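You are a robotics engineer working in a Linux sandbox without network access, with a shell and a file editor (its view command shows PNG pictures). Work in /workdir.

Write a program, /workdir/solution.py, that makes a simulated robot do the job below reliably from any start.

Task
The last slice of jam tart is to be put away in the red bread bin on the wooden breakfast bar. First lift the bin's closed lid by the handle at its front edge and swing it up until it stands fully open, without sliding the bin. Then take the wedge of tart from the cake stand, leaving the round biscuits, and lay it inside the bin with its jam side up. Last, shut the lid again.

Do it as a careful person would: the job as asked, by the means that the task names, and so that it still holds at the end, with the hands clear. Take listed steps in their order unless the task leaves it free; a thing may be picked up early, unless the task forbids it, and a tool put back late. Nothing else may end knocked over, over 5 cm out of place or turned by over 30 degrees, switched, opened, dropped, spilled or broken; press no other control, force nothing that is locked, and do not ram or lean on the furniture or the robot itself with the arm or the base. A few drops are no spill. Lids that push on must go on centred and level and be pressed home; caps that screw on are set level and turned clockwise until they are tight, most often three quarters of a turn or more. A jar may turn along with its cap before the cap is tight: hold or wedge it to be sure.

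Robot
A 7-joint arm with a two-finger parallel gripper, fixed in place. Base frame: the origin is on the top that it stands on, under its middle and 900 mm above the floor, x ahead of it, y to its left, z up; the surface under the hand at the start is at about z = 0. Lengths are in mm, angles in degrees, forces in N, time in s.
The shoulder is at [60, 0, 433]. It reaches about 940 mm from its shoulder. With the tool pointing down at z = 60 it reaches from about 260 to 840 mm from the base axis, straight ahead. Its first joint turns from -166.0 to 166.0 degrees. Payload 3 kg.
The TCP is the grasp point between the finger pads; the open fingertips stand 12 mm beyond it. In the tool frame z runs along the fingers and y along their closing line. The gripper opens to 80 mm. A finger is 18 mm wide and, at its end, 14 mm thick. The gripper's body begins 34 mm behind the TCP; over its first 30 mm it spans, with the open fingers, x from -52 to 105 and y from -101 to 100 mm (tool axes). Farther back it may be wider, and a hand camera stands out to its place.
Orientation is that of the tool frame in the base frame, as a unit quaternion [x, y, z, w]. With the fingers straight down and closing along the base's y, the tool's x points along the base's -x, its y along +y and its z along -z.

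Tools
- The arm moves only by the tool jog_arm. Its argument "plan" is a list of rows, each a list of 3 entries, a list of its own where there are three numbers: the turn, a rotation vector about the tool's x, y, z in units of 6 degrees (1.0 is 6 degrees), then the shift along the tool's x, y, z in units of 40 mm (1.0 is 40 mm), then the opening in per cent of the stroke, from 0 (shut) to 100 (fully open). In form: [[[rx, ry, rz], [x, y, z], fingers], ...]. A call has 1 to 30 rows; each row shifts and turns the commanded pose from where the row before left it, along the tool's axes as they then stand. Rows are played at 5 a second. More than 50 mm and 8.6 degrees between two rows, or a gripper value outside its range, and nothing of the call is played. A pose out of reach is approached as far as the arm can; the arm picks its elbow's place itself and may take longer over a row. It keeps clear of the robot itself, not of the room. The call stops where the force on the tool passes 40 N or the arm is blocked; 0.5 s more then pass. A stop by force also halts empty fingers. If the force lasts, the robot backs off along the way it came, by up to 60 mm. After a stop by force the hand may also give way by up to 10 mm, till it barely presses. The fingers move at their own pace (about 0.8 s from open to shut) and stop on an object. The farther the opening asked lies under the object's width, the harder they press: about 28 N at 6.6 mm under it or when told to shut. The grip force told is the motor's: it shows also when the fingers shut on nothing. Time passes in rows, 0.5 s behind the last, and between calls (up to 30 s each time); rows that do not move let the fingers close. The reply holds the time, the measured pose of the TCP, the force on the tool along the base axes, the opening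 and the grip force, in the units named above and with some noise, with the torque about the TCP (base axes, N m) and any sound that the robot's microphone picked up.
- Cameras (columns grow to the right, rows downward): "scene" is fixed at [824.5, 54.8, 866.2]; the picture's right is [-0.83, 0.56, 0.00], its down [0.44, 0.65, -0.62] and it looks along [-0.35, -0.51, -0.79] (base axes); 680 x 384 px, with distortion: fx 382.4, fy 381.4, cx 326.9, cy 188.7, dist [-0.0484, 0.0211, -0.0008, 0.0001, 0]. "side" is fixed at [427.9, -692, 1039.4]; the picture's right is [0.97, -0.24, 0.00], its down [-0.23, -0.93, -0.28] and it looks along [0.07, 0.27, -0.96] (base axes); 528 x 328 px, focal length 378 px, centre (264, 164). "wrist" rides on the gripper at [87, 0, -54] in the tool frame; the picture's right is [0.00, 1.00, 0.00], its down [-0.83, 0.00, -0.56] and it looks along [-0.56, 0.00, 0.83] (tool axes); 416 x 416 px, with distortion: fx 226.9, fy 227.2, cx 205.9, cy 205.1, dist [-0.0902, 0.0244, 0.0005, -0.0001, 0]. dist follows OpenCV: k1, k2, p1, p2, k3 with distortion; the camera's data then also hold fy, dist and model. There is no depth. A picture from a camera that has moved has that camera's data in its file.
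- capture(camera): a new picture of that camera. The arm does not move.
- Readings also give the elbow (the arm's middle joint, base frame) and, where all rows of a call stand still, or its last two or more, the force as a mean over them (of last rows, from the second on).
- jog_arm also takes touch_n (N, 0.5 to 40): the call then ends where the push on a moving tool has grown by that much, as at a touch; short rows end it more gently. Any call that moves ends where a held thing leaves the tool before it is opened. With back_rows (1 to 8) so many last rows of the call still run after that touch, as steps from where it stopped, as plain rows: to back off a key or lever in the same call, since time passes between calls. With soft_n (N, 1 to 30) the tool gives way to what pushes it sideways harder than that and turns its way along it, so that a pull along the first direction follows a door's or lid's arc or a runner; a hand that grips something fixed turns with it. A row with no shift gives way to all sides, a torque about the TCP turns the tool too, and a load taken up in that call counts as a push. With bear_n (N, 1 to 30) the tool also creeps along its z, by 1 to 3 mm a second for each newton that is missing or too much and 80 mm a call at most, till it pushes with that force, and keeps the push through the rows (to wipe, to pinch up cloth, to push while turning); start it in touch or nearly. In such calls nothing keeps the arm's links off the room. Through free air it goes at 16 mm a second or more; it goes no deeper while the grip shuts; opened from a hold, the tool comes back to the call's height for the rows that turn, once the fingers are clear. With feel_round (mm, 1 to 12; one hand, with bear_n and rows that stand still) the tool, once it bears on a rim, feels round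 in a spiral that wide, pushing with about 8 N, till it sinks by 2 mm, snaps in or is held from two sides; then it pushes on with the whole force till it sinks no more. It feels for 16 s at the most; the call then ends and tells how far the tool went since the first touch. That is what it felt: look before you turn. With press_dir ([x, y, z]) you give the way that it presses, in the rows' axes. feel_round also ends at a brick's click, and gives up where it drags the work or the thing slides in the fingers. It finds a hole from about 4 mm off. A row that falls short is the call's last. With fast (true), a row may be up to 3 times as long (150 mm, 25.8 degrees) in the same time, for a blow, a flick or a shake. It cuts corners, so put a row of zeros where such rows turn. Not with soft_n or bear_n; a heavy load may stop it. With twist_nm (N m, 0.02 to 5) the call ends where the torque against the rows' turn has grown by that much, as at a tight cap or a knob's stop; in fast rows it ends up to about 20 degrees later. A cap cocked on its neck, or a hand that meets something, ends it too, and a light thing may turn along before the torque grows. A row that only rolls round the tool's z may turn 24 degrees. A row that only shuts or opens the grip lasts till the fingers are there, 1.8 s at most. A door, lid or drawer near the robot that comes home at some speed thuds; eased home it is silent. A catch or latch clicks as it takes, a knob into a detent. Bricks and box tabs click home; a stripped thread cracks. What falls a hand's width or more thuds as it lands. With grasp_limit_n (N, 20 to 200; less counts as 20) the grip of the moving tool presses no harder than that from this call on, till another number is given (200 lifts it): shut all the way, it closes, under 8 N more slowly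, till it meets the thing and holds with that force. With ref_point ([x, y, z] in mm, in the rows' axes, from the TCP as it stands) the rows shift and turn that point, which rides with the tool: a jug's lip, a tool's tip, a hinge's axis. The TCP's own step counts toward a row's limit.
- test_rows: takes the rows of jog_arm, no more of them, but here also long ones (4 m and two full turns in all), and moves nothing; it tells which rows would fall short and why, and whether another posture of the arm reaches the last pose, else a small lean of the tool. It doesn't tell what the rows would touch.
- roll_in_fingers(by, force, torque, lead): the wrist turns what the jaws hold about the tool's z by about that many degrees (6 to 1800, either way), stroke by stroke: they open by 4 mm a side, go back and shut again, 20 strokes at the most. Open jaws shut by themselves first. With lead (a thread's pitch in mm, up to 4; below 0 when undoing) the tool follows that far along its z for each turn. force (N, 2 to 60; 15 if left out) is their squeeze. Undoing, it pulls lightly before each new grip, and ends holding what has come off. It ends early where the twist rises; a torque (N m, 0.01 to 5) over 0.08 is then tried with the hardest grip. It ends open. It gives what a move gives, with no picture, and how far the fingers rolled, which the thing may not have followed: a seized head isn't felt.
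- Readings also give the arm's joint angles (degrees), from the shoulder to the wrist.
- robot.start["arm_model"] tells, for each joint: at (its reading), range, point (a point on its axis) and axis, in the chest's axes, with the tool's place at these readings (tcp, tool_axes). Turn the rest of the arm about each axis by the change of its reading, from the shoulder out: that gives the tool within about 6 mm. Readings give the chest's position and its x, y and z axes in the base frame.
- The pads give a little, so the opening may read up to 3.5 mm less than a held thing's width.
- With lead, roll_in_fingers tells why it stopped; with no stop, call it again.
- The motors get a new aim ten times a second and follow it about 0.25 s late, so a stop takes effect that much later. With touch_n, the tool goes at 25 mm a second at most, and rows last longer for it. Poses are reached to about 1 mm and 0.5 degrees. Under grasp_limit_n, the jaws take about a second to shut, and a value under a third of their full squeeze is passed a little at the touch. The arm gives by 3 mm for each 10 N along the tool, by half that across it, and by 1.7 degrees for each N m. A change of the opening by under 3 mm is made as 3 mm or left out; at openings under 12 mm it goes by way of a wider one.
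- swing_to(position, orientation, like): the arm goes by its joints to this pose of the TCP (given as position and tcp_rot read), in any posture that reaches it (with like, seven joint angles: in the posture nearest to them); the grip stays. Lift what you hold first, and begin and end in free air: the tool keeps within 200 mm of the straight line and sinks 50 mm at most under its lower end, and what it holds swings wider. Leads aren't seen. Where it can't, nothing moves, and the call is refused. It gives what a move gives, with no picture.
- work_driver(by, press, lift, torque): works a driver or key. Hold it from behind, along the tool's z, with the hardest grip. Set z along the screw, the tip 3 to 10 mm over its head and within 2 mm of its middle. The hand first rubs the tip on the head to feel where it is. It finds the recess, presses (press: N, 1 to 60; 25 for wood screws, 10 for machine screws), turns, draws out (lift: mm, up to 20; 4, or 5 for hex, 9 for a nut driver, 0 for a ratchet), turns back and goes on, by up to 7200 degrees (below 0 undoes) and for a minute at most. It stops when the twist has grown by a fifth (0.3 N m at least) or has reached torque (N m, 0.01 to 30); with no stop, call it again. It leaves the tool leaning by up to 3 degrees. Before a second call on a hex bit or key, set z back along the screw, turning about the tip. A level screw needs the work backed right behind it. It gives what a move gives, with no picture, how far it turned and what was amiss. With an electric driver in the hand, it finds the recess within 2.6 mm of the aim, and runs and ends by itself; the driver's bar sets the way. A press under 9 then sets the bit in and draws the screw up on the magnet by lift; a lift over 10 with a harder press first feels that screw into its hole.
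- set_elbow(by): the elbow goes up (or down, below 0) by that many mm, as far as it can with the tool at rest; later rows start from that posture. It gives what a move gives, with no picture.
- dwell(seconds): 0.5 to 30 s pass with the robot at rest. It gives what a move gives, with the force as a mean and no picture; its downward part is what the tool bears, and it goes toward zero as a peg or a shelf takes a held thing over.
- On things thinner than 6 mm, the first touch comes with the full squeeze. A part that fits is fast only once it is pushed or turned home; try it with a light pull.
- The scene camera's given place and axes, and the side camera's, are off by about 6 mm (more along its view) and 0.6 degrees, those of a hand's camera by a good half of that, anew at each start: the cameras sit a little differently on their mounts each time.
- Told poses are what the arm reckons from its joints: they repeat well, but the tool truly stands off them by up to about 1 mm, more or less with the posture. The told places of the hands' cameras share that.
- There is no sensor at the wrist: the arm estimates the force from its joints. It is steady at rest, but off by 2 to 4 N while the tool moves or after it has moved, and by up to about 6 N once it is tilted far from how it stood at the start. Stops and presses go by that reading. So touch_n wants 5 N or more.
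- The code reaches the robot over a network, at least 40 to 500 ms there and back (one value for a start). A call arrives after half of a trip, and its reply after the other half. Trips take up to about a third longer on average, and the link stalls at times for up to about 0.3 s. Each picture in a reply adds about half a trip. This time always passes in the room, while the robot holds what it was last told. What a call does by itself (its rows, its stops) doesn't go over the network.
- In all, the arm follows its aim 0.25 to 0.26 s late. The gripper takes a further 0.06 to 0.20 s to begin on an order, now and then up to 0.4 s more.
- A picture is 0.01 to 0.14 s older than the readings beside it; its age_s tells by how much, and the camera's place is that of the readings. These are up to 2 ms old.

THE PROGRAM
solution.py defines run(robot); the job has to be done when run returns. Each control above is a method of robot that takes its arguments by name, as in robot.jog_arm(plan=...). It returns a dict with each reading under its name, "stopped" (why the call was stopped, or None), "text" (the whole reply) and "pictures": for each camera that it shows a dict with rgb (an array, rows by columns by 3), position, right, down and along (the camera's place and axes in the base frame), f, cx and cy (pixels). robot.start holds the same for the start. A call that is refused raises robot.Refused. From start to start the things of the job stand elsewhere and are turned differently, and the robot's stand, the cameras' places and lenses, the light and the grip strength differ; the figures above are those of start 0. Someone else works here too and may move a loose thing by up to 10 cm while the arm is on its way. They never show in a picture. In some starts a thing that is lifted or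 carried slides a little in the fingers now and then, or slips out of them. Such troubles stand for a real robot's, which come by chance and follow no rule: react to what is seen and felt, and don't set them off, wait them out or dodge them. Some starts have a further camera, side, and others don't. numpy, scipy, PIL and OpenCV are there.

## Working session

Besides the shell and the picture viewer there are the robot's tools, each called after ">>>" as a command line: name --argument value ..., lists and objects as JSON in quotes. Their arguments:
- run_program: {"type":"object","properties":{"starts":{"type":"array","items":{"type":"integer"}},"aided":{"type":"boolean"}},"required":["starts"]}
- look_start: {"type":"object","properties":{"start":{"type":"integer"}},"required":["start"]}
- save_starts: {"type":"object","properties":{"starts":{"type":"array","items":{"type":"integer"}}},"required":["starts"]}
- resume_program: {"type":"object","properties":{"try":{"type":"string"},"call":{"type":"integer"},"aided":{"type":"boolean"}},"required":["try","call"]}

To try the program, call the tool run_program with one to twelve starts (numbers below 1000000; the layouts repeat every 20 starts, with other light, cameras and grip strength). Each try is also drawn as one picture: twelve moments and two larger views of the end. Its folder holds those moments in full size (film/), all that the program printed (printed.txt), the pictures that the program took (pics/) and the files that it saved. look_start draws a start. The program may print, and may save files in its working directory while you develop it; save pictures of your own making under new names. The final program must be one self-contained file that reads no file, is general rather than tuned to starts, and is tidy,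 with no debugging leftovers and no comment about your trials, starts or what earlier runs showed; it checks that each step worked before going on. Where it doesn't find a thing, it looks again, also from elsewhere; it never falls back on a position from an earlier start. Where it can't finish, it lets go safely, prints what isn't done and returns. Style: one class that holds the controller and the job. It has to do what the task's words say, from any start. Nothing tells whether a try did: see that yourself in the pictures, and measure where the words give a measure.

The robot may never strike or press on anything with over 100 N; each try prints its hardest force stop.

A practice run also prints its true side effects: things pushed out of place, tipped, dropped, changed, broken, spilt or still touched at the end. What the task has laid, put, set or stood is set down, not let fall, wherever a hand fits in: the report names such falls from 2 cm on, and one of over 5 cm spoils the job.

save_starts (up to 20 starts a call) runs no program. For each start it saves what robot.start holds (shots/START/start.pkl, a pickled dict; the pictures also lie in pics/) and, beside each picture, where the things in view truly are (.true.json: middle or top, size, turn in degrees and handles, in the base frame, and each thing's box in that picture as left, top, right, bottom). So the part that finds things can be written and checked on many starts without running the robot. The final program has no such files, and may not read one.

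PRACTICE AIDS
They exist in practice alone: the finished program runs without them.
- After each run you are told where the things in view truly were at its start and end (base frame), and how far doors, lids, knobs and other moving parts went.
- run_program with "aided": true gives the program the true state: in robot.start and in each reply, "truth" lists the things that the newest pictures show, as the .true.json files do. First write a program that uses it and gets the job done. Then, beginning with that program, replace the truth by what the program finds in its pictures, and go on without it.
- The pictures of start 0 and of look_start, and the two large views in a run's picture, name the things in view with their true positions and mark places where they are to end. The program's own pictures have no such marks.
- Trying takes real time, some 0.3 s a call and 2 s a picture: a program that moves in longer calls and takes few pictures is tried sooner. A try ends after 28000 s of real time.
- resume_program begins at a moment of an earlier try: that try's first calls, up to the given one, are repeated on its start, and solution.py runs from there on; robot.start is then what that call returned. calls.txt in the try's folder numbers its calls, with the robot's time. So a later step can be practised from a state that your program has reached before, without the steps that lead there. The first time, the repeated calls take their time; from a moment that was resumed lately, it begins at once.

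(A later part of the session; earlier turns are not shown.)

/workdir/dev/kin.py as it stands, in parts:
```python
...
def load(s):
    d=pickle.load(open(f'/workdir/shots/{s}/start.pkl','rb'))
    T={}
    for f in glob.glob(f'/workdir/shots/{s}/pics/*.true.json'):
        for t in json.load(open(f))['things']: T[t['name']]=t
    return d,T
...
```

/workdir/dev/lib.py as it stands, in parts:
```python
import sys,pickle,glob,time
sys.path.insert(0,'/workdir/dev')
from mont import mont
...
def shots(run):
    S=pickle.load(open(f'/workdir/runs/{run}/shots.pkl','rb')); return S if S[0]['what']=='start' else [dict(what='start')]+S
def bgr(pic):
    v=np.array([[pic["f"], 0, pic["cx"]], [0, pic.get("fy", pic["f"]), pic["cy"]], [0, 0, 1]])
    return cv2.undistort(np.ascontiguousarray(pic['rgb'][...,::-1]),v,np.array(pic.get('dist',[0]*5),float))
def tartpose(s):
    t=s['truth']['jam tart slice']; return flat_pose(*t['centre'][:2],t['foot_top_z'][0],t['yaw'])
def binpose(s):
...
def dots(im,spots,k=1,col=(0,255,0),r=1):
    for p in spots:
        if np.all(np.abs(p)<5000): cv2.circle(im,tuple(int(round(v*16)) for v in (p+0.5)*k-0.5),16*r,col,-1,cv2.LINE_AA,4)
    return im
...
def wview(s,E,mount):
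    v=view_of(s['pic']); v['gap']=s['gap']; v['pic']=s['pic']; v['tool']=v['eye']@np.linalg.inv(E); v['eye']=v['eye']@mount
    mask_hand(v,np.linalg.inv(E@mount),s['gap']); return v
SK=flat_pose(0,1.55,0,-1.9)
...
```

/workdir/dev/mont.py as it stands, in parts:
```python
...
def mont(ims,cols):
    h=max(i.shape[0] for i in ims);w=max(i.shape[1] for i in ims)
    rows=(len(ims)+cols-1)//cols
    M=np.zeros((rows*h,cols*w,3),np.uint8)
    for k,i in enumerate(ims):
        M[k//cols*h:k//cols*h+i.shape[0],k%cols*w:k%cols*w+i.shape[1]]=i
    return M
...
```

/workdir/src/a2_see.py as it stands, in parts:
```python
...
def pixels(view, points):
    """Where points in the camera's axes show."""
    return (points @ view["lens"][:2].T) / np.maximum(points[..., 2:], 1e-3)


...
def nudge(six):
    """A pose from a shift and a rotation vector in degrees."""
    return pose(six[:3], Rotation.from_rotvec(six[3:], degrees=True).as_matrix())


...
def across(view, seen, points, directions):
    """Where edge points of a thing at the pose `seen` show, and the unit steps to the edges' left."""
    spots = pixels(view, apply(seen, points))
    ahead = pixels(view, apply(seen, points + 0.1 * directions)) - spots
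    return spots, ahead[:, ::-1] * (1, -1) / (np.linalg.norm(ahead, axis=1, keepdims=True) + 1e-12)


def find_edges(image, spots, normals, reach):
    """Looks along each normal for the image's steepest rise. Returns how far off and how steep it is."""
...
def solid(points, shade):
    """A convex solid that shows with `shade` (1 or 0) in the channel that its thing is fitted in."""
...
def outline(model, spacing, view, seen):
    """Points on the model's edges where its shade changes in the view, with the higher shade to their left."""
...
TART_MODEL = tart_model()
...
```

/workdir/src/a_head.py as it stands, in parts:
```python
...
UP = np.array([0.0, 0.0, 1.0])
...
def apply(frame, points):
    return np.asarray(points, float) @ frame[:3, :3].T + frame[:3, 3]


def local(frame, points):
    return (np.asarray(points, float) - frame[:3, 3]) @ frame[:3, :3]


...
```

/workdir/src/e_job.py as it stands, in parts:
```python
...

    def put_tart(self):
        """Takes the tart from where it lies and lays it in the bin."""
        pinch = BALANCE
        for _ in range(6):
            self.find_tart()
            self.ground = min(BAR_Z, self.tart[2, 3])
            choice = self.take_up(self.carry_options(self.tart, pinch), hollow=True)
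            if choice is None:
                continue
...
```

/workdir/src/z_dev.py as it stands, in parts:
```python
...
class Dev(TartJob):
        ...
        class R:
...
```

```bash
cd /workdir && cat dev/mont.py; cat > dev/v.py <<'EOF'
import sys
sys.path.insert(0,'/workdir/dev')
from lib import *
run=sys.argv[1]; idx=[int(a) for a in sys.argv[2].split(',')]; k=float(sys.argv[3]) if len(sys.argv)>3 else 1
S=pickle.load(open(f'/workdir/runs/{run}/shots.pkl','rb'))
ims=[]
for i in idx:
    im=bgr(S[i]['pic']); im=cv2.resize(im,None,fx=k,fy=k,interpolation=cv2.INTER_CUBIC)
    cv2.putText(im,f'#{i}',(4,16),0,0.6,(0,255,255),2); ims.append(im)
    t=S[i]['truth'].get('jam tart slice'); print(i,S[i]['by'],S[i]['clock'],t and {k:v for k,v in t.items() if k in('centre','size','yaw','foot_top_z','tilt')})
n=int(sys.argv[4]) if len(sys.argv)>4 else 3
while len(ims)%n: ims.append(ims[0]*0)
cv2.imwrite('/tmp/v.png',np.vstack([np.hstack(ims[i:i+n]) for i in range(0,len(ims),n)]))
EOF
python3 dev/v.py 019_start7 9,10,11,12,15,16 1.1; sed -n '40,90p' runs/019_start7/calls.txt | cut -c1-150
```

```text
import pickle,numpy as np,cv2,sys
def mont(ims,cols):
    h=max(i.shape[0] for i in ims);w=max(i.shape[1] for i in ims)
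    rows=(len(ims)+cols-1)//cols
    M=np.zeros((rows*h,cols*w,3),np.uint8)
    for k,i in enumerate(ims):
        M[k//cols*h:k//cols*h+i.shape[0],k%cols*w:k%cols*w+i.shape[1]]=i
    return M
if __name__=='__main__':
  for cam in ['scene','wrist','side']:
    ims=[]
    for s in range(20):
        d=pickle.load(open(f'shots/{s}/start.pkl','rb'))
        if cam in d['pictures']:
            im=d['pictures'][cam]['rgb'][:,:,::-1].copy()
            cv2.putText(im,str(s),(5,25),0,0.9,(0,255,0),2)
            ims.append(im)
    if cam=='wrist':
        cv2.imwrite(f'dev/m_{cam}.png',mont(ims,5))
    else:
        cv2.imwrite(f'dev/m_{cam}0.png',mont(ims[:9],3));cv2.imwrite(f'dev/m_{cam}1.png',mont(ims[9:],3))
9 reach_tart 50.8 {'centre': [666.0, 330.0, 109.0], 'size': [108.0, 57.0, 17.0], 'yaw': -34.0, 'tilt': 0, 'foot_top_z': [100.0, 117.0]}
10 reach_tart 53.1 {'centre': [666.0, 330.0, 109.0], 'size': [108.0, 57.0, 17.0], 'yaw': -34.0, 'tilt': 0, 'foot_top_z': [100.0, 117.0]}
11 see_held 73.5 {'centre': [666.0, 331.0, 109.0], 'size': [108.0, 57.0, 17.0], 'yaw': -34.0, 'tilt': 0, 'foot_top_z': [100.0, 117.0]}
12 find_tart 82.3 {'centre': [663.0, 324.0, 106.0], 'size': [108.0, 57.0, 17.0], 'yaw': -34.0, 'tilt': 0, 'foot_top_z': [98.0, 115.0]}
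15 reach_tart 89.8 {'centre': [663.0, 324.0, 106.0], 'size': [108.0, 57.0, 17.0], 'yaw': -34.0, 'tilt': 0, 'foot_top_z': [98.0, 115.0]}
16 see_held 101.1 {'centre': [662.0, 326.0, 126.0], 'size': [108.0, 57.0, 17.0], 'yaw': -34.0, 'tilt': 0, 'foot_top_z': [118.0, 135.0]}
40 59.4 s dwell
41 60.5 s dwell
42 61.7 s dwell
43 62.8 s dwell
44 64.1 s jog_arm
45 65.4 s jog_arm
46 66.6 s dwell
47 67.7 s dwell
48 68.9 s dwell
49 70.0 s dwell
50 71.1 s dwell
51 71.8 s jog_arm
52 73.5 s jog_arm
53 73.6 s capture
54 75.5 s jog_arm
55 77.6 s jog_arm
56 78.8 s jog_arm
57 80.4 s jog_arm
58 82.3 s swing_to
59 82.5 s capture
60 85.4 s swing_to
61 85.5 s test_rows
62 85.6 s capture
63 87.7 s jog_arm
64 87.8 s capture
65 89.8 s jog_arm
66 89.9 s capture
67 92.8 s jog_arm
68 93.8 s jog_arm
69 94.9 s dwell
70 96.0 s dwell
71 97.2 s dwell
72 98.3 s dwell
73 99.4 s dwell
74 101.1 s jog_arm
75 101.2 s capture
76 103.1 s jog_arm
77 104.2 s jog_arm
78 105.4 s jog_arm
79 106.7 s jog_arm
80 108.5 s swing_to
81 108.6 s capture
82 111.5 s swing_to
83 111.7 s test_rows
84 111.8 s capture
85 113.9 s jog_arm
86 114.2 s capture
87 116.1 s jog_arm
88 116.2 s capture
89 119.1 s jog_arm
90 120.1 s jog_arm
```

View /tmp/v.png

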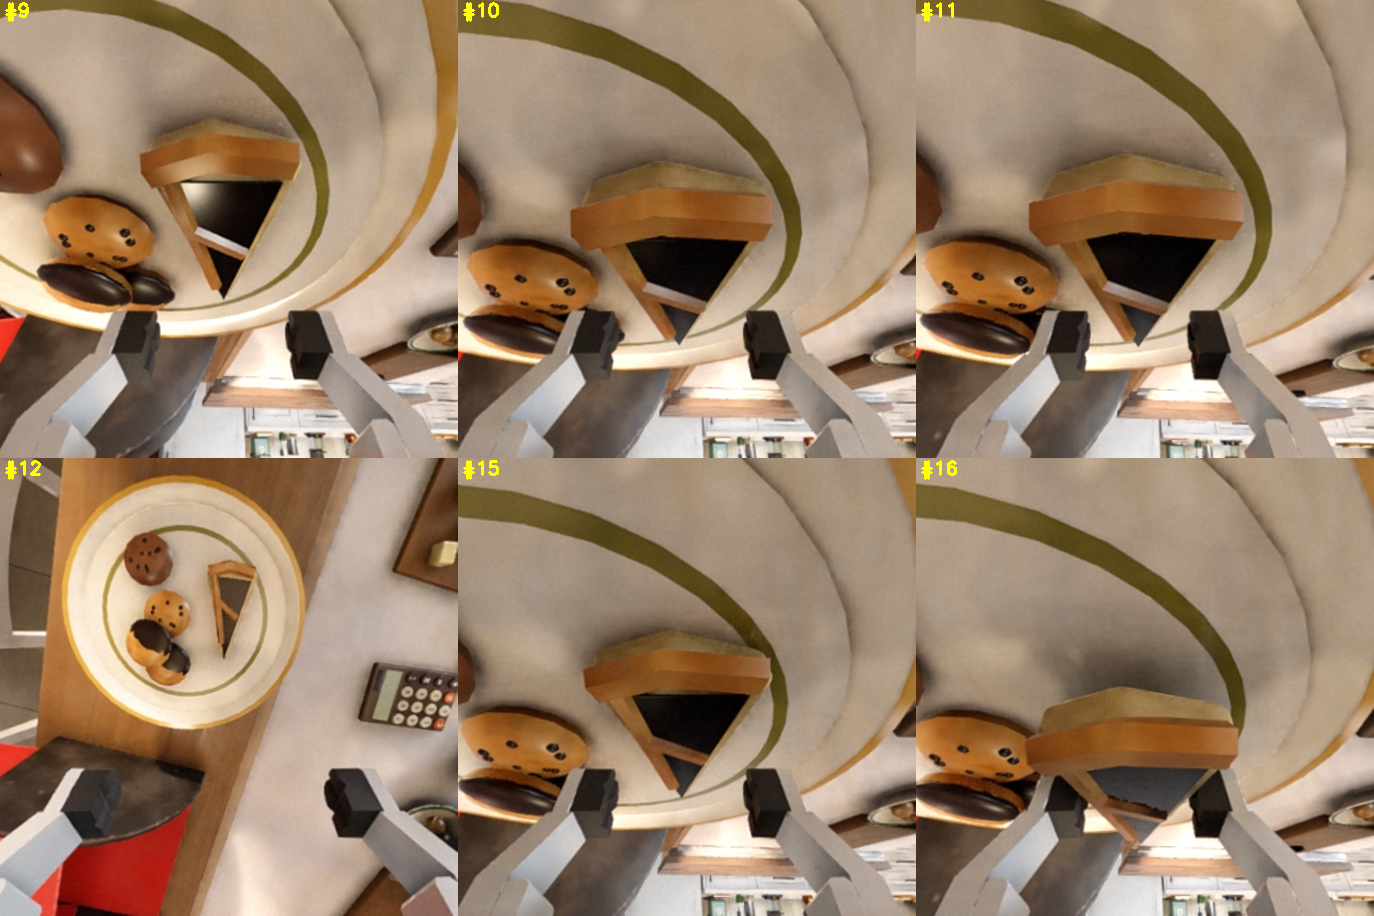

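```bash
cd /workdir && for d in runs/018_* runs/019_*; do echo == $d; grep -A2 ' pinch ' $d/log.txt | grep 'pinch\|held' | grep -v 'row 1' | sed 's/array//g' | cut -c1-200 | head -8; grep ' grip ' $d/log.txt | cut -d' ' -f3,4 | tr '\n' ';'; echo; done 2>/dev/null | grep -v '^$' | head -120
```

```text
== runs/018_start12
62 pinch True W 41.3 asked 38.5 hand [-0.8  0.1 14. ] [38.5] 38.6/1.2 38.3/1.6 38.3/1.3 38.3/0.5 38.3/1.1 38.3/0.9
64 #11 held (([-0.4,  0.6,  0.6]), ([0.2, 0.5, 0.7])) 38.3/1.0 tilt 0
1.0 12;
== runs/018_start8
72 pinch True W 41.7 asked 38.9 hand [-0.4 -0.2 15.3] [38.9] 39.2/3.1 38.5/1.6 38.5/1.0 38.5/2.0 38.5/1.0 38.5/2.1
74 #11 held (([-0.4,  0.8, -0.5]), ([ 1.9, -0.2,  1.1])) 38.5/1.2 tilt 0
1.0 12;
== runs/019_start0
63 pinch True W 41.9 asked 39.1 hand [ 0.3  0.1 14.9] [39.1] 39.6/1.9 39.2/1.0 39.2/1.4 39.2/1.7 39.2/1.3 39.2/1.7
65 #11 held (([-0. ,  0.7,  5.5]), ([0.8, 0.7, 0.4])) 39.2/0.3 tilt 0
1.0 12;
== runs/019_start1
68 pinch True W 41.4 asked 38.6 hand [-1.7 -1.1 14.9] [38.6] 38.5/2.3 38.3/0.5 38.3/1.4 38.3/1.3 38.3/0.5 38.3/0.5
70 #11 held (([ 7.8,  1.1, -1.3]), ([-0. ,  5.6, -0.9])) 38.3/0.8 tilt 18
116 pinch True W 41.3 asked 38.5 hand [-1.3 -0.6 15.1] [38.5] 37.6/1.9 37.6/1.8 37.6/1.7 37.6/1.7 37.6/0.9 37.6/1.4
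118 #19 held (([ 1. ,  0.9, -0.1]), ([-0.6,  0.1,  0.5])) 37.6/1.1 tilt 0
124 #20 held (([-4.5, -2.9,  0.9]), ([-1.3, 23.3, -6.2])) 37.6/1.1 tilt 0
1.0 12;1.0 12;
== runs/019_start10
74 pinch True W 41.2 asked 38.4 hand [-2.2  0.2 14.5] [38.4] 38.8/2.1 38.6/0.1 38.6/0.7 38.6/1.0 38.6/0.6 38.6/1.1
76 #11 held (([-0.9,  0.4,  4.8]), ([1.1, 1.3, 0.4])) 38.6/0.8 tilt 0
82 #12 held (([ 4.5, -0.2, -1.4]), ([-0.9, -0.8, -0.2])) 38.6/1.1 tilt 1
1.0 12;
== runs/019_start2
69 pinch True W 41.7 asked 37.9 hand [-5.3  0.  16.7] [38.9] 39.3/0.7 38.9/0.4 38.9/0.5 38.9/1.1 38.9/0.4 38.9/0.3 [42.2] 41.8/0.0 [37.9] 38.6/1.4 38.2/0.2 38.2/1.1 38.2/1.0 38.2/0.9 38.2/0.9
71 #11 held (([  1.9,   0.5, -19.7]), ([ 0.5, -2.3, -0. ])) 37.9/0.0 tilt 0
91 pinch True W 39.5 asked 36.7 hand [-8.4  0.1 16.3] [36.7] 32.0/9.6 37.1/0.8 37.1/0.3 37.1/0.3 37.1/0.7 37.1/1.1
93 #16 held (([ -0.5,  -0.1, -20.6]), ([ 0.3, -1.7,  0. ])) 36.7/0.1 tilt 0
128 pinch True W 38.2 asked 35.4 hand [-5.7 -0.2 14.7] [35.4] 35.5/2.0 35.2/1.3 35.2/1.2 35.2/1.5 35.2/1.5 35.2/1.5
131 #24 held (([-3.6, -1.5,  2.2]), ([ 0.4, 22.4, -0.8])) 35.0/1.0 tilt 23
160 pinch True W 39.7 asked 35.9 hand [-2.   0.2 15.3] [36.9] 37.1/6.4 37.2/0.8 37.4/1.3 37.4/0.5 37.4/0.9 37.4/0.7 [40.2] 40.5/0.1 [35.9] 32.1/11.8 36.0/14.3 36.6/1.7 36.6/2.2 36.6/1.9 36.6/2.1
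161 #29 held (([-1.9,  0.4, -0. ]), ([0.9, 0.7, 0.6])) 36.6/2.1 tilt 0
-1.0 32;-1.0 32;-1.0 32;1.0 12;1.0 12;
== runs/019_start3
85 pinch True W 41.8 asked 38.0 hand [-0.1  0.2 15.9] [39.0] 39.1/0.2 39.2/0.6 39.1/0.7 39.1/0.3 39.1/0.5 39.1/0.7 [42.3] 42.1/0.0 [38.0] 38.4/1.4 38.4/0.9 38.4/1.0 38.4/0.6 38.4/0.7 38.4/0.9
86    stop: stopped in row 6: the held thing left the tool; th F [ 0.3  0.9 -0.3]
87 #14 held LOST 38.1/0.0 tilt 0
-1.0 -12;-1.0 -12;-1.0 -12;-1.0 -12;-1.0 -12;-1.0 -12;
== runs/019_start4
69 pinch True W 41.8 asked 39.0 hand [ 1.  -0.2 14.9] [39.0] 39.3/1.7 38.9/0.6 38.9/0.5 38.9/1.0 38.9/1.2 38.9/1.3
72 #11 held (([-2.7,  0.7,  1. ]), ([ 0.2, -0.4,  0.1])) 38.9/0.8 tilt 1
-1.0 -12;
== runs/019_start5
84 pinch True W 41.5 asked 37.7 hand [-0.8  1.2 15.1] [38.7] 32.2/12.3 38.7/0.5 38.7/0.7 38.7/0.4 38.7/0.0 38.7/1.1 [42.0] 41.7/0.1 [37.7] 38.0/1.3 38.0/0.9 38.0/1.2 38.0/1.3 38.0/1.1 38.0/1.0
86    stop: stopped in row 6: the held thing left the tool; th F [-1.8 -1.5 -1. ]
87 #14 held LOST 37.7/0.1 tilt 0
113 pinch True W 41.3 asked 38.5 hand [ 3.4  0.8 19.2] [38.5] 38.7/0.1 34.3/19.9 38.7/1.2 38.6/1.2 38.6/0.5 38.6/0.5
115 #19 held (([-8.7, -0. , -6.3]), ([-0.4, -0.3,  0.2])) 38.6/0.7 tilt 0
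122 #20 held (([ 2. , -0.6,  0.1]), ([0. , 1. , 1.1])) 38.6/0.6 tilt 0
-1.0 -12;-1.0 -12;-1.0 -12;
== runs/019_start7
71 pinch True W 41.9 asked 38.1 hand [-2.1  0.4 14. ] [39.1] 39.0/0.8 39.0/0.8 39.0/1.1 39.0/0.5 39.0/0.1 39.0/0.7 [42.4] 42.0/0.0 [38.1] 38.1/0.9 38.1/0.6 38.1/0.9 38.1/0.2 38.1/0.9 38.1/1.0
74 #11 held LOST 37.8/0.1 tilt 0
99 pinch True W 41.1 asked 38.3 hand [ 6.2 -1.2 16.6] [38.3] 39.0/3.4 38.7/2.5 38.7/2.5 38.7/2.5 38.7/2.6 38.7/2.4
101 #16 held LOST 38.7/2.5 tilt 0
126 pinch True W 41.3 asked 38.5 hand [ 5.9 -2.1 17.7] [38.5] 39.0/4.8 38.4/2.3 38.4/2.5 38.4/2.6 38.4/2.8 38.4/2.8
128 #21 held LOST 38.4/2.7 tilt 0
153 pinch True W 41.4 asked 38.6 hand [ 5.8 -1.  16.5] [38.6] 39.3/3.3 39.0/2.3 39.0/2.4 39.0/1.9 39.0/2.3 39.0/1.5
154 #26 held LOST 39.0/2.5 tilt 0
-1.0 -12;-1.0 -12;-1.0 -12;-1.0 -12;-1.0 -12;-1.0 -12;
== runs/019_start9
64 pinch True W 42.0 asked 39.2 hand [ 2.9 -0.6 15.8] [39.2] 39.6/1.7 39.4/1.2 39.4/0.2 39.4/1.6 39.4/0.9 39.4/0.4
67 #11 held (([-2.7,  0.3,  0.4]), ([ 0.8, -0.7,  0.1])) 39.4/1.0 tilt 0
198 pinch True W 41.2 asked 38.4 hand [-0.1  2.2 15. ] [38.4] 38.2/6.5 38.9/1.6 38.4/1.1 38.4/1.2 38.4/0.7 38.4/0.5
201 #28 held (([-1.4,  0.2, -0.9]), ([ 1.1, -1. ,  0.7])) 38.4/0.9 tilt 0
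-1.0 -12;-1.0 -12;
```

```bash
cd /workdir && cat dev/t4.py; cat > dev/ov.py <<'EOF'
import sys
sys.path.insert(0,'/workdir/dev')
from lib import *
def load(run): return pickle.load(open(f'/workdir/runs/{run}/shots.pkl','rb'))
def wv(S,i):
    s=S[i]; return wview(s,s['camera'],S[-1]['mount'])
def over(v,T,model=None,k=3,half=90):
    model=model or TART_MODEL
    seen=np.linalg.inv(v['eye'])@T
    P,D=outline(model,1.5,v,seen); sp=pixels(v,apply(seen,P))
    c=pixels(v,apply(seen,(10,0,8))).astype(int)
    im=bgr(v['pic']); im=cv2.resize(im,None,fx=k,fy=k,interpolation=cv2.INTER_CUBIC); dots(im,sp,k)
    im=cv2.copyMakeBorder(im,*[half*k]*4,cv2.BORDER_CONSTANT)
    c=np.clip(c,0,415); return im[c[1]*k:(c[1]+2*half)*k,c[0]*k:(c[0]+2*half)*k]
if __name__=='__main__':
    ims=[]
    for a in sys.argv[1:]:
        run,i=a.split(':'); S=load(run); i=int(i); ims.append(over(wv(S,i),tartpose(S[i])@SK,k=2,half=120))
    cv2.imwrite('/tmp/v.png',mont(ims,3))
EOF
python3 dev/ov.py 019_start7:9 019_start7:10 019_start3:13 019_start0:9 019_start0:10 019_start0:11
```

```text
exec(open('/workdir/dev/lib.py').read())
from scipy.optimize import least_squares
from scipy.sparse import lil_matrix
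SK=flat_pose(0,1.55,0,-1.9)
g=dict(tip=-54.,tw=1.5,bx=43,bw=27,bz=14,bev=1.5,jt=-53,jy=0,jx=38.5,jw=21,jw2=21,
 l0x=-37,l0y=5.5,l1x=39,l1y=20,d0x=-4,d0y=-9,d1x=11,d1y=13,w0=6.5,w1=7,w2=4,z1=15.6,z2=17.5,
 c0x=46,c0y=-24,c1x=51,c1y=4,c2x=44,c2y=26,cw0=8,cw1=13,cw2=7,cz0=9,cz1=14.5,cz2=20)
def rodv(a,b,prof):
    side=np.cross((*np.subtract(b,a),0),UP); side/=np.linalg.norm(side)
    return np.array([np.array((*e,z))+s*w/2*side for e in (a,b) for w,z in prof for s in (1,-1)])
def verts(g):
    G=type('G',(),g); jz=G.bz+0.5
    tri=lambda i:[(G.tip+i,s*(G.tw-0.5*i)) for s in (1,-1)]+[(G.bx-i,s*(G.bw-i)) for s in (1,-1)]
    base=np.array([(*p,z) for i,z in ((G.bev,0),(0,2.5),(0,G.bz-2.5),(G.bev,G.bz)) for p in tri(i)])
    jam=np.array([(*p,z) for p in [(G.jt,G.jy),(G.jx,G.jw),(G.jx,-G.jw2)] for z in (G.bz,jz)])
    sp=((G.w0,jz),(G.w1,G.z1),(G.w2,G.z2)); cp=((G.cw0,G.cz0),(G.cw1,G.cz1),(G.cw2,G.cz2))
    return [base,jam,rodv((G.l0x,G.l0y),(G.l1x,G.l1y),sp),rodv((G.d0x,G.d0y),(G.d1x,G.d1y),sp),
            rodv((G.c0x,G.c0y),(G.c1x,G.c1y+.8),cp),rodv((G.c1x,G.c1y-.8),(G.c2x,G.c2y),cp)]
def model(g): return [solid(V,int(k!=1)) for k,V in enumerate(verts(g))]
def bary(P,M,V):
    E=np.vstack([p['edges'] for p in M]); V=np.vstack(V)
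    a,d=E[:,0],E[:,1]-E[:,0]; t=np.clip(((P[:,None]-a)*d).sum(-1)/(d*d).sum(-1),0,1); k=np.linalg.norm(P[:,None]-a-t[...,None]*d,axis=-1).argmin(1)
    idx=lambda Q:np.linalg.norm(Q[:,None]-V,axis=-1).argmin(1)
    W=np.zeros((len(P),len(V))); n=np.arange(len(P)); W[n,idx(E[k,0])]+=1-t[n,k]; W[n,idx(E[k,1])]+=t[n,k]; return W
def tart_views(list_):
    D=[]
    for r,i in list_:
        s=shots(r)[i]; v=wview(s,MOUNTS[r]); v['T']=tartpose(s)@SK; v['name']=(r,i); v['val']=np.zeros(6); D.append(v)
    return D
if __name__=='__main__':
  D=tart_views([(r,i) for r in RUNS for i in (6,7,8,9)]+[('016_start2',15),('016_start2',16),('016_start6',16)])
  keys=list(g); g0=np.array([g[k] for k in keys],float); x=g0.copy(); SP=np.array([1,1,.8,.3,.3,.7]); n=len(keys)
  for it,reach in enumerate((5,4,3,3,2,2,2,2)):
    gg=dict(zip(keys,x)); V=verts(gg); M=model(gg); dV=[(np.vstack(verts(dict(zip(keys,x+0.01*e))))-np.vstack(V))/0.01 for e in np.eye(n)]
    J=[];R=[];W=[]
    for k,v in enumerate(D):
        f=lambda val:np.linalg.inv(v['eye'])@v['T']@nudge(val); seen=f(v['val'])
        P,Dd=outline(M,2.5,v,seen); sp,nn=across(v,seen,P,Dd); off,st=find_edges(v['pastry'],sp,nn,reach); B=bary(P,M,V)
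        j=np.zeros((len(P),n+6*len(D)))
        for q in range(n): j[:,q]=((pixels(v,apply(seen,P+0.01*B@dV[q]))-sp)*nn).sum(1)/0.01
        for q in range(6): j[:,n+6*k+q]=((pixels(v,apply(f(v['val']+0.01*np.eye(6)[q]),P))-sp)*nn).sum(1)/0.01
        J.append(j);R.append(off);W.append(np.clip(st/0.02-0.5,0,1))
    J=np.vstack(J);R=np.concatenate(R);W=np.concatenate(W); cur=np.r_[x-g0,np.concatenate([v['val'] for v in D])]; pr=8/np.r_[np.full(n,1.5),np.tile(SP,len(D))]**2; d=np.zeros(len(cur))
    for _ in range(4):
        w=W/(1+((J@d-R)/max(reach/2.5,0.8))**2)**2
        d=np.linalg.solve((J.T*w)@J+np.diag(pr),(J.T*w)@R-pr*cur)
    x+=d[:n]
    for k,v in enumerate(D): v['val']+=d[n+6*k:n+6*k+6]
    print(np.median(abs(R)),np.mean(abs(R)<1.2),np.mean([v['val'] for v in D],0),np.std([v['val'] for v in D],0))
  g=dict(zip(keys,x.round(1).tolist())); print(g); pickle.dump(g,open('/workdir/dev/tart_g.pkl','wb'))
  for a in range(0,len(D),4): print(D[a]['name'],*[v['val'][[0,1,2,5]].round(1) for v in D[a:a+4]])
```

View /tmp/v.png

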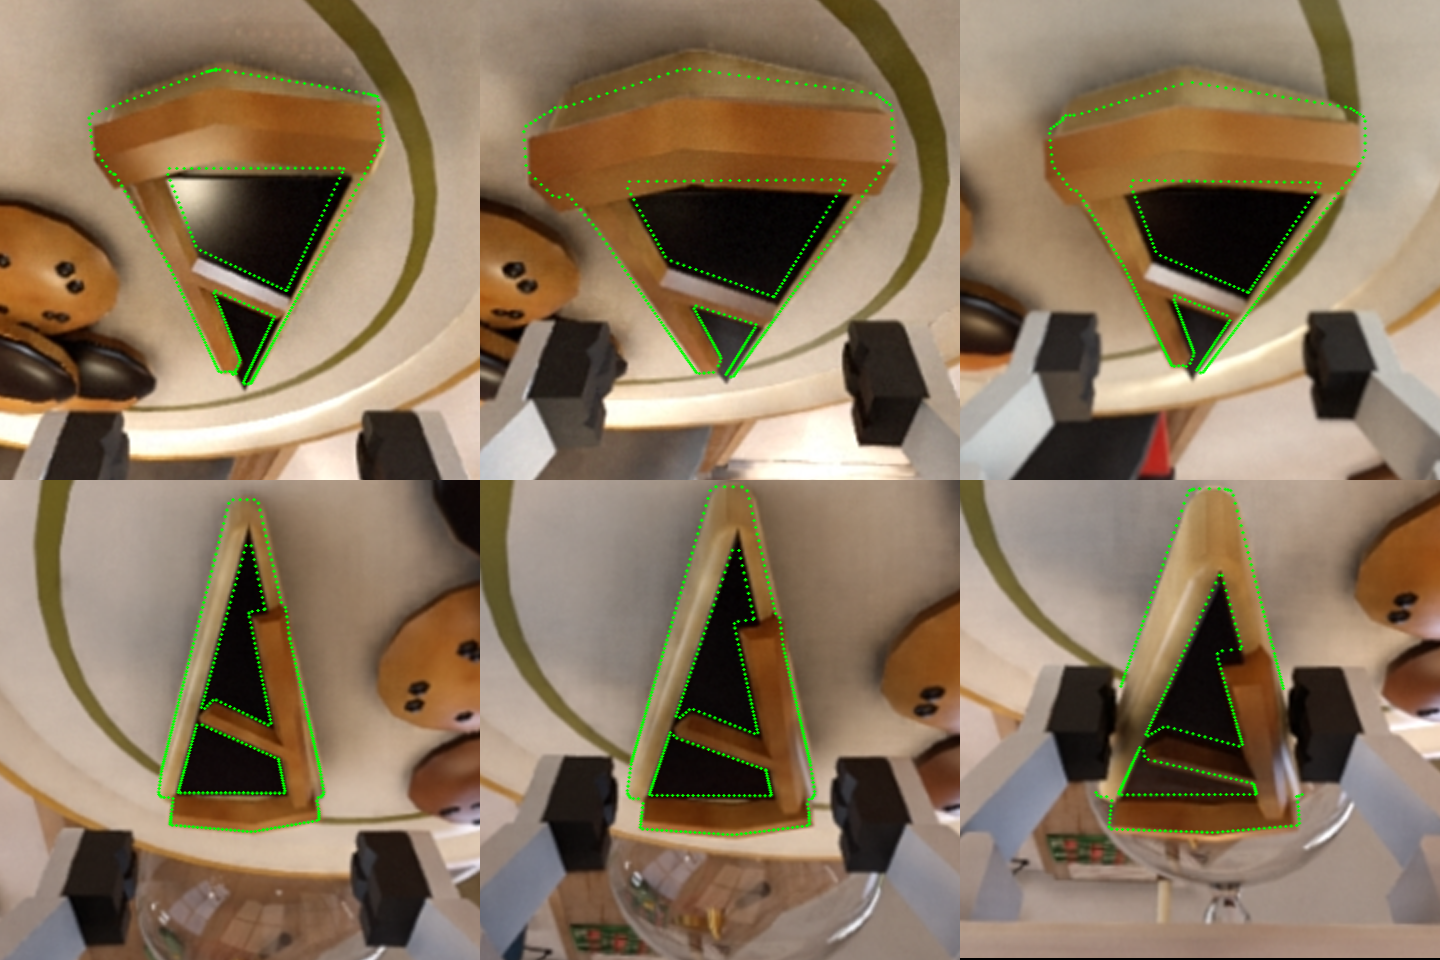

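```bash
cd /workdir && ls runs | tr '\n' ' '; for d in runs/00[4-9]_* runs/01[0-4]_*; do echo "== $d $(wc -l < $d/printed.txt)"; done | head -50
```

```text
002_start0 003_start0 004_start0 005_start0 006_start0 007_start0 008_start0 009_start0 010_start0 011_start0 012_start11 012_start111 012_start31 012_start51 012_start71 012_start91 013_start71 014_start11 014_start3 015_start11 016_start12 016_start16 016_start18 016_start2 016_start6 016_start8 017_start11 017_start111 017_start51 017_start71 018_start12 018_start8 019_start0 019_start1 019_start10 019_start2 019_start3 019_start4 019_start5 019_start7 019_start9 == runs/004_start0 26
== runs/005_start0 38
== runs/006_start0 16
== runs/007_start0 14
== runs/008_start0 22
== runs/009_start0 11
== runs/010_start0 28
== runs/011_start0 12
== runs/012_start11 3
== runs/012_start111 3
== runs/012_start31 3
== runs/012_start51 3
== runs/012_start71 3
== runs/012_start91 3
== runs/013_start71 18
== runs/014_start11 34
== runs/014_start3 33
```

```bash
cd /workdir && cat > dev/shape.py <<'EOF'
import sys
sys.path.insert(0,'/workdir/dev')
from ov import *
g=dict(tip=-53.2,tw=2.9,bx=42.7,bw=28.5,ex=49,ey=0,bz=15,bev=1.7,bev0=1.7,lo=2.5,hi=2.5,jt=-51.7,jy=0.9,jx=37.4,jw=20.9,jw2=20.9,
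 l0x=-35.2,l0y=5.1,l1x=39.2,l1y=19.1,d0x=-4.2,d0y=-9.6,d1x=11.6,d1y=12.6,w0=7.8,w1=8,w2=5.2,z1=16.3,z2=19.5,
 c0x=46.2,c0y=-23.8,c1x=50,c1y=3,c2x=43.1,c2y=25.1,cw0=8,cw1=13,cw2=6.6,cz0=10,cz1=15.1,cz2=20.6)
SH=float(sys.argv[1]) if len(sys.argv)>1 and __name__=='__main__' else 0.5
def rodv(a,b,prof):
    side=np.cross((*np.subtract(b,a),0),UP); side/=np.linalg.norm(side)
    return np.array([np.array((*e,z))+s*w/2*side for e in (a,b) for w,z in prof for s in (1,-1)])
def verts(g):
    G=type('G',(),g); jz=G.bz+0.5
    tri=lambda i:[(G.tip+i,s*(G.tw-0.5*i)) for s in (1,-1)]+[(G.bx-i,s*(G.bw-i)) for s in (1,-1)]+[(G.ex-i,G.ey)]
    base=np.array([(*p,z) for i,z in ((G.bev0,0),(0,G.lo),(0,G.bz-G.hi),(G.bev,G.bz)) for p in tri(i)])
    jam=np.array([(*p,z) for p in [(G.jt,G.jy),(G.jx,G.jw),(G.jx,-G.jw2)] for z in (G.bz,jz)])
    sp=((G.w0,jz),(G.w1,G.z1),(G.w2,G.z2)); cp=((G.cw0,G.cz0),(G.cw1,G.cz1),(G.cw2,G.cz2))
    return [base,jam,rodv((G.l0x,G.l0y),(G.l1x,G.l1y),sp),rodv((G.d0x,G.d0y),(G.d1x,G.d1y),sp),
            rodv((G.c0x,G.c0y),(G.c1x,G.c1y+.8),cp),rodv((G.c1x,G.c1y-.8),(G.c2x,G.c2y),cp)]
def model(g,sh=None): return [solid(V,s) for s,V in zip((SH if sh is None else sh,0,1,1,1,1),verts(g))]
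def bary(P,M,V):
    E=np.vstack([p['edges'] for p in M]); V=np.vstack(V)
    a,d=E[:,0],E[:,1]-E[:,0]; t=np.clip(((P[:,None]-a)*d).sum(-1)/(d*d).sum(-1),0,1); k=np.linalg.norm(P[:,None]-a-t[...,None]*d,axis=-1).argmin(1)
    idx=lambda Q:np.linalg.norm(Q[:,None]-V,axis=-1).argmin(1)
    W=np.zeros((len(P),len(V))); n=np.arange(len(P)); W[n,idx(E[k,0])]+=1-t[n,k]; W[n,idx(E[k,1])]+=t[n,k]; return W
def all_views(pat='01[89]_*',held=True):
    D=[]
    for d in sorted(glob.glob('/workdir/runs/'+pat)):
        r=d.split('/')[-1]; S=load(r)
        for i,s in enumerate(S):
            t=s['truth'].get('jam tart slice')
            if s['what']!='wrist' or not t or s['by'] not in('find_tart','reach_tart','see_held','put_tart'): continue
            if t['foot_top_z'][0] in(98,96,28,26,27) and s['by']!='see_held': break
            if t.get('tilt',0)>1 or (s['by']=='see_held' and not held): continue
            v=wv(S,i); v['T']=tartpose(s)@SK; v['name']=(r[2:3]+'_'+r.split('start')[1],i); v['val']=np.zeros(6); v['by']=s['by']; v['s']=s
            c=local(v['eye'],v['T'][:3,3]); p=pixels(v,c)
            if not(c[2]>0 and 30<p[0]<390 and 30<p[1]<390): continue
            v['end']=local(v['T'],v['eye'][:3,3]); D.append(v)
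    return D
if __name__=='__main__':
  D=[v for v in all_views() if np.linalg.norm(v['end'])<260]; print(len(D),sum(v['end'][0]>20 for v in D))
  keys=list(g); g0=np.array([g[k] for k in keys],float); x=g0.copy(); SP=np.array([1,1,.8,.3,.3,.7]); n=len(keys)
  for it,reach in enumerate((8,6,5,4,3,3,3,2,2)):
    gg=dict(zip(keys,x)); V=verts(gg); M=model(gg); dV=[(np.vstack(verts(dict(zip(keys,x+0.01*e))))-np.vstack(V))/0.01 for e in np.eye(n)]
    J=[];R=[];W=[]
    for k,v in enumerate(D):
        f=lambda val:np.linalg.inv(v['eye'])@v['T']@nudge(val); seen=f(v['val'])
        P,Dd=outline(M,2.5,v,seen); sp,nn=across(v,seen,P,Dd); off,st=find_edges(v['pastry'],sp,nn,reach); B=bary(P,M,V)
        j=np.zeros((len(P),n+6*len(D)))
        for q in range(n): j[:,q]=((pixels(v,apply(seen,P+0.01*B@dV[q]))-sp)*nn).sum(1)/0.01
        for q in range(6): j[:,n+6*k+q]=((pixels(v,apply(f(v['val']+0.01*np.eye(6)[q]),P))-sp)*nn).sum(1)/0.01
        J.append(j);R.append(off);W.append(np.clip(st/0.02-0.5,0,1)*(2 if v['end'][0]>20 else 1))
    J=np.vstack(J);R=np.concatenate(R);W=np.concatenate(W); cur=np.r_[x-g0,np.concatenate([v['val'] for v in D])]; pr=8/np.r_[np.full(n,1.),np.tile(SP,len(D))]**2; d=np.zeros(len(cur))
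    for _ in range(4):
        w=W/(1+((J@d-R)/max(reach/2.5,0.8))**2)**2
        d=np.linalg.solve((J.T*w)@J+np.diag(pr),(J.T*w)@R-pr*cur)
    x+=d[:n]
    for k,v in enumerate(D): v['val']+=d[n+6*k:n+6*k+6]
    print(np.median(abs(R)),np.mean(abs(R)<1.2).round(2),np.mean([v['val'] for v in D],0),np.std([v['val'] for v in D],0))
  g=dict(zip(keys,x.round(1).tolist())); print(g); pickle.dump(g,open(f'/workdir/dev/tart_g{SH}.pkl','wb'))
  for e in (1,-1): print(e,np.mean([v['val'] for v in D if e*v['end'][0]>20],0))
  M=model(g); pick=[v for v in D if v['name'] in [('9_7',9),('9_7',10),('9_4',11),('9_0',9),('9_0',11),('9_9',12)]]
  cv2.imwrite('/tmp/v.png',mont([over(v,v['T']@nudge(v['val']),M,k=2,half=120) for v in pick],3))
EOF
time python3 dev/shape.py 0.5
```

```text
103 49
1.5288935080170631 0.42 [-0.03 -0.01 -0.05  0.01 -0.06 -0.11] [0.84 0.77 0.55 0.06 0.18 0.42]
0.7707951068878174 0.66 [-0.02 -0.08 -0.25  0.   -0.05 -0.09] [0.85 0.81 0.63 0.07 0.15 0.4 ]
0.6748307049274445 0.7 [-0.01 -0.06 -0.22  0.   -0.03 -0.09] [0.84 0.81 0.58 0.05 0.14 0.39]
0.6187768504023552 0.74 [-0.   -0.05 -0.13 -0.   -0.03 -0.08] [0.77 0.79 0.51 0.04 0.11 0.37]
0.5893123745918274 0.75 [ 0.01 -0.03 -0.04 -0.   -0.02 -0.05] [0.73 0.76 0.46 0.03 0.09 0.34]
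0.5862272307276726 0.74 [ 0.01 -0.02 -0.03 -0.   -0.02 -0.05] [0.73 0.77 0.47 0.03 0.09 0.34]
0.5775164775550365 0.74 [ 0.01 -0.01 -0.03 -0.   -0.02 -0.04] [0.73 0.77 0.47 0.03 0.09 0.33]
0.5688118636608124 0.75 [ 0.01 -0.01  0.01 -0.   -0.01 -0.02] [0.67 0.71 0.39 0.02 0.07 0.27]
0.5987305082380772 0.73 [ 0.02 -0.01  0.01 -0.   -0.01 -0.01] [0.66 0.7  0.37 0.02 0.06 0.25]
{'tip': -52.4, 'tw': 2.8, 'bx': 44.5, 'bw': 29.0, 'ex': 53.2, 'ey': 3.8, 'bz': 15.6, 'bev': 2.5, 'bev0': -0.0, 'lo': 2.5, 'hi': 1.9, 'jt': -50.9, 'jy': 0.8, 'jx': 36.2, 'jw': 20.6, 'jw2': 21.0, 'l0x': -34.6, 'l0y': 4.9, 'l1x': 39.1, 'l1y': 19.6, 'd0x': -4.8, 'd0y': -9.5, 'd1x': 10.7, 'd1y': 13.2, 'w0': 7.0, 'w1': 7.8, 'w2': 3.9, 'z1': 17.0, 'z2': 20.2, 'c0x': 45.2, 'c0y': -23.6, 'c1x': 48.9, 'c1y': 3.9, 'c2x': 41.7, 'c2y': 25.5, 'cw0': 6.8, 'cw1': 13.2, 'cw2': 8.4, 'cz0': 10.9, 'cz1': 15.7, 'cz2': 21.8}
1 [ 0.09  0.29  0.1  -0.01 -0.04 -0.06]
-1 [-0.05 -0.27 -0.07  0.    0.01  0.02]
real	0m18.081s
user	0m24.216s
sys	0m1.697s
```

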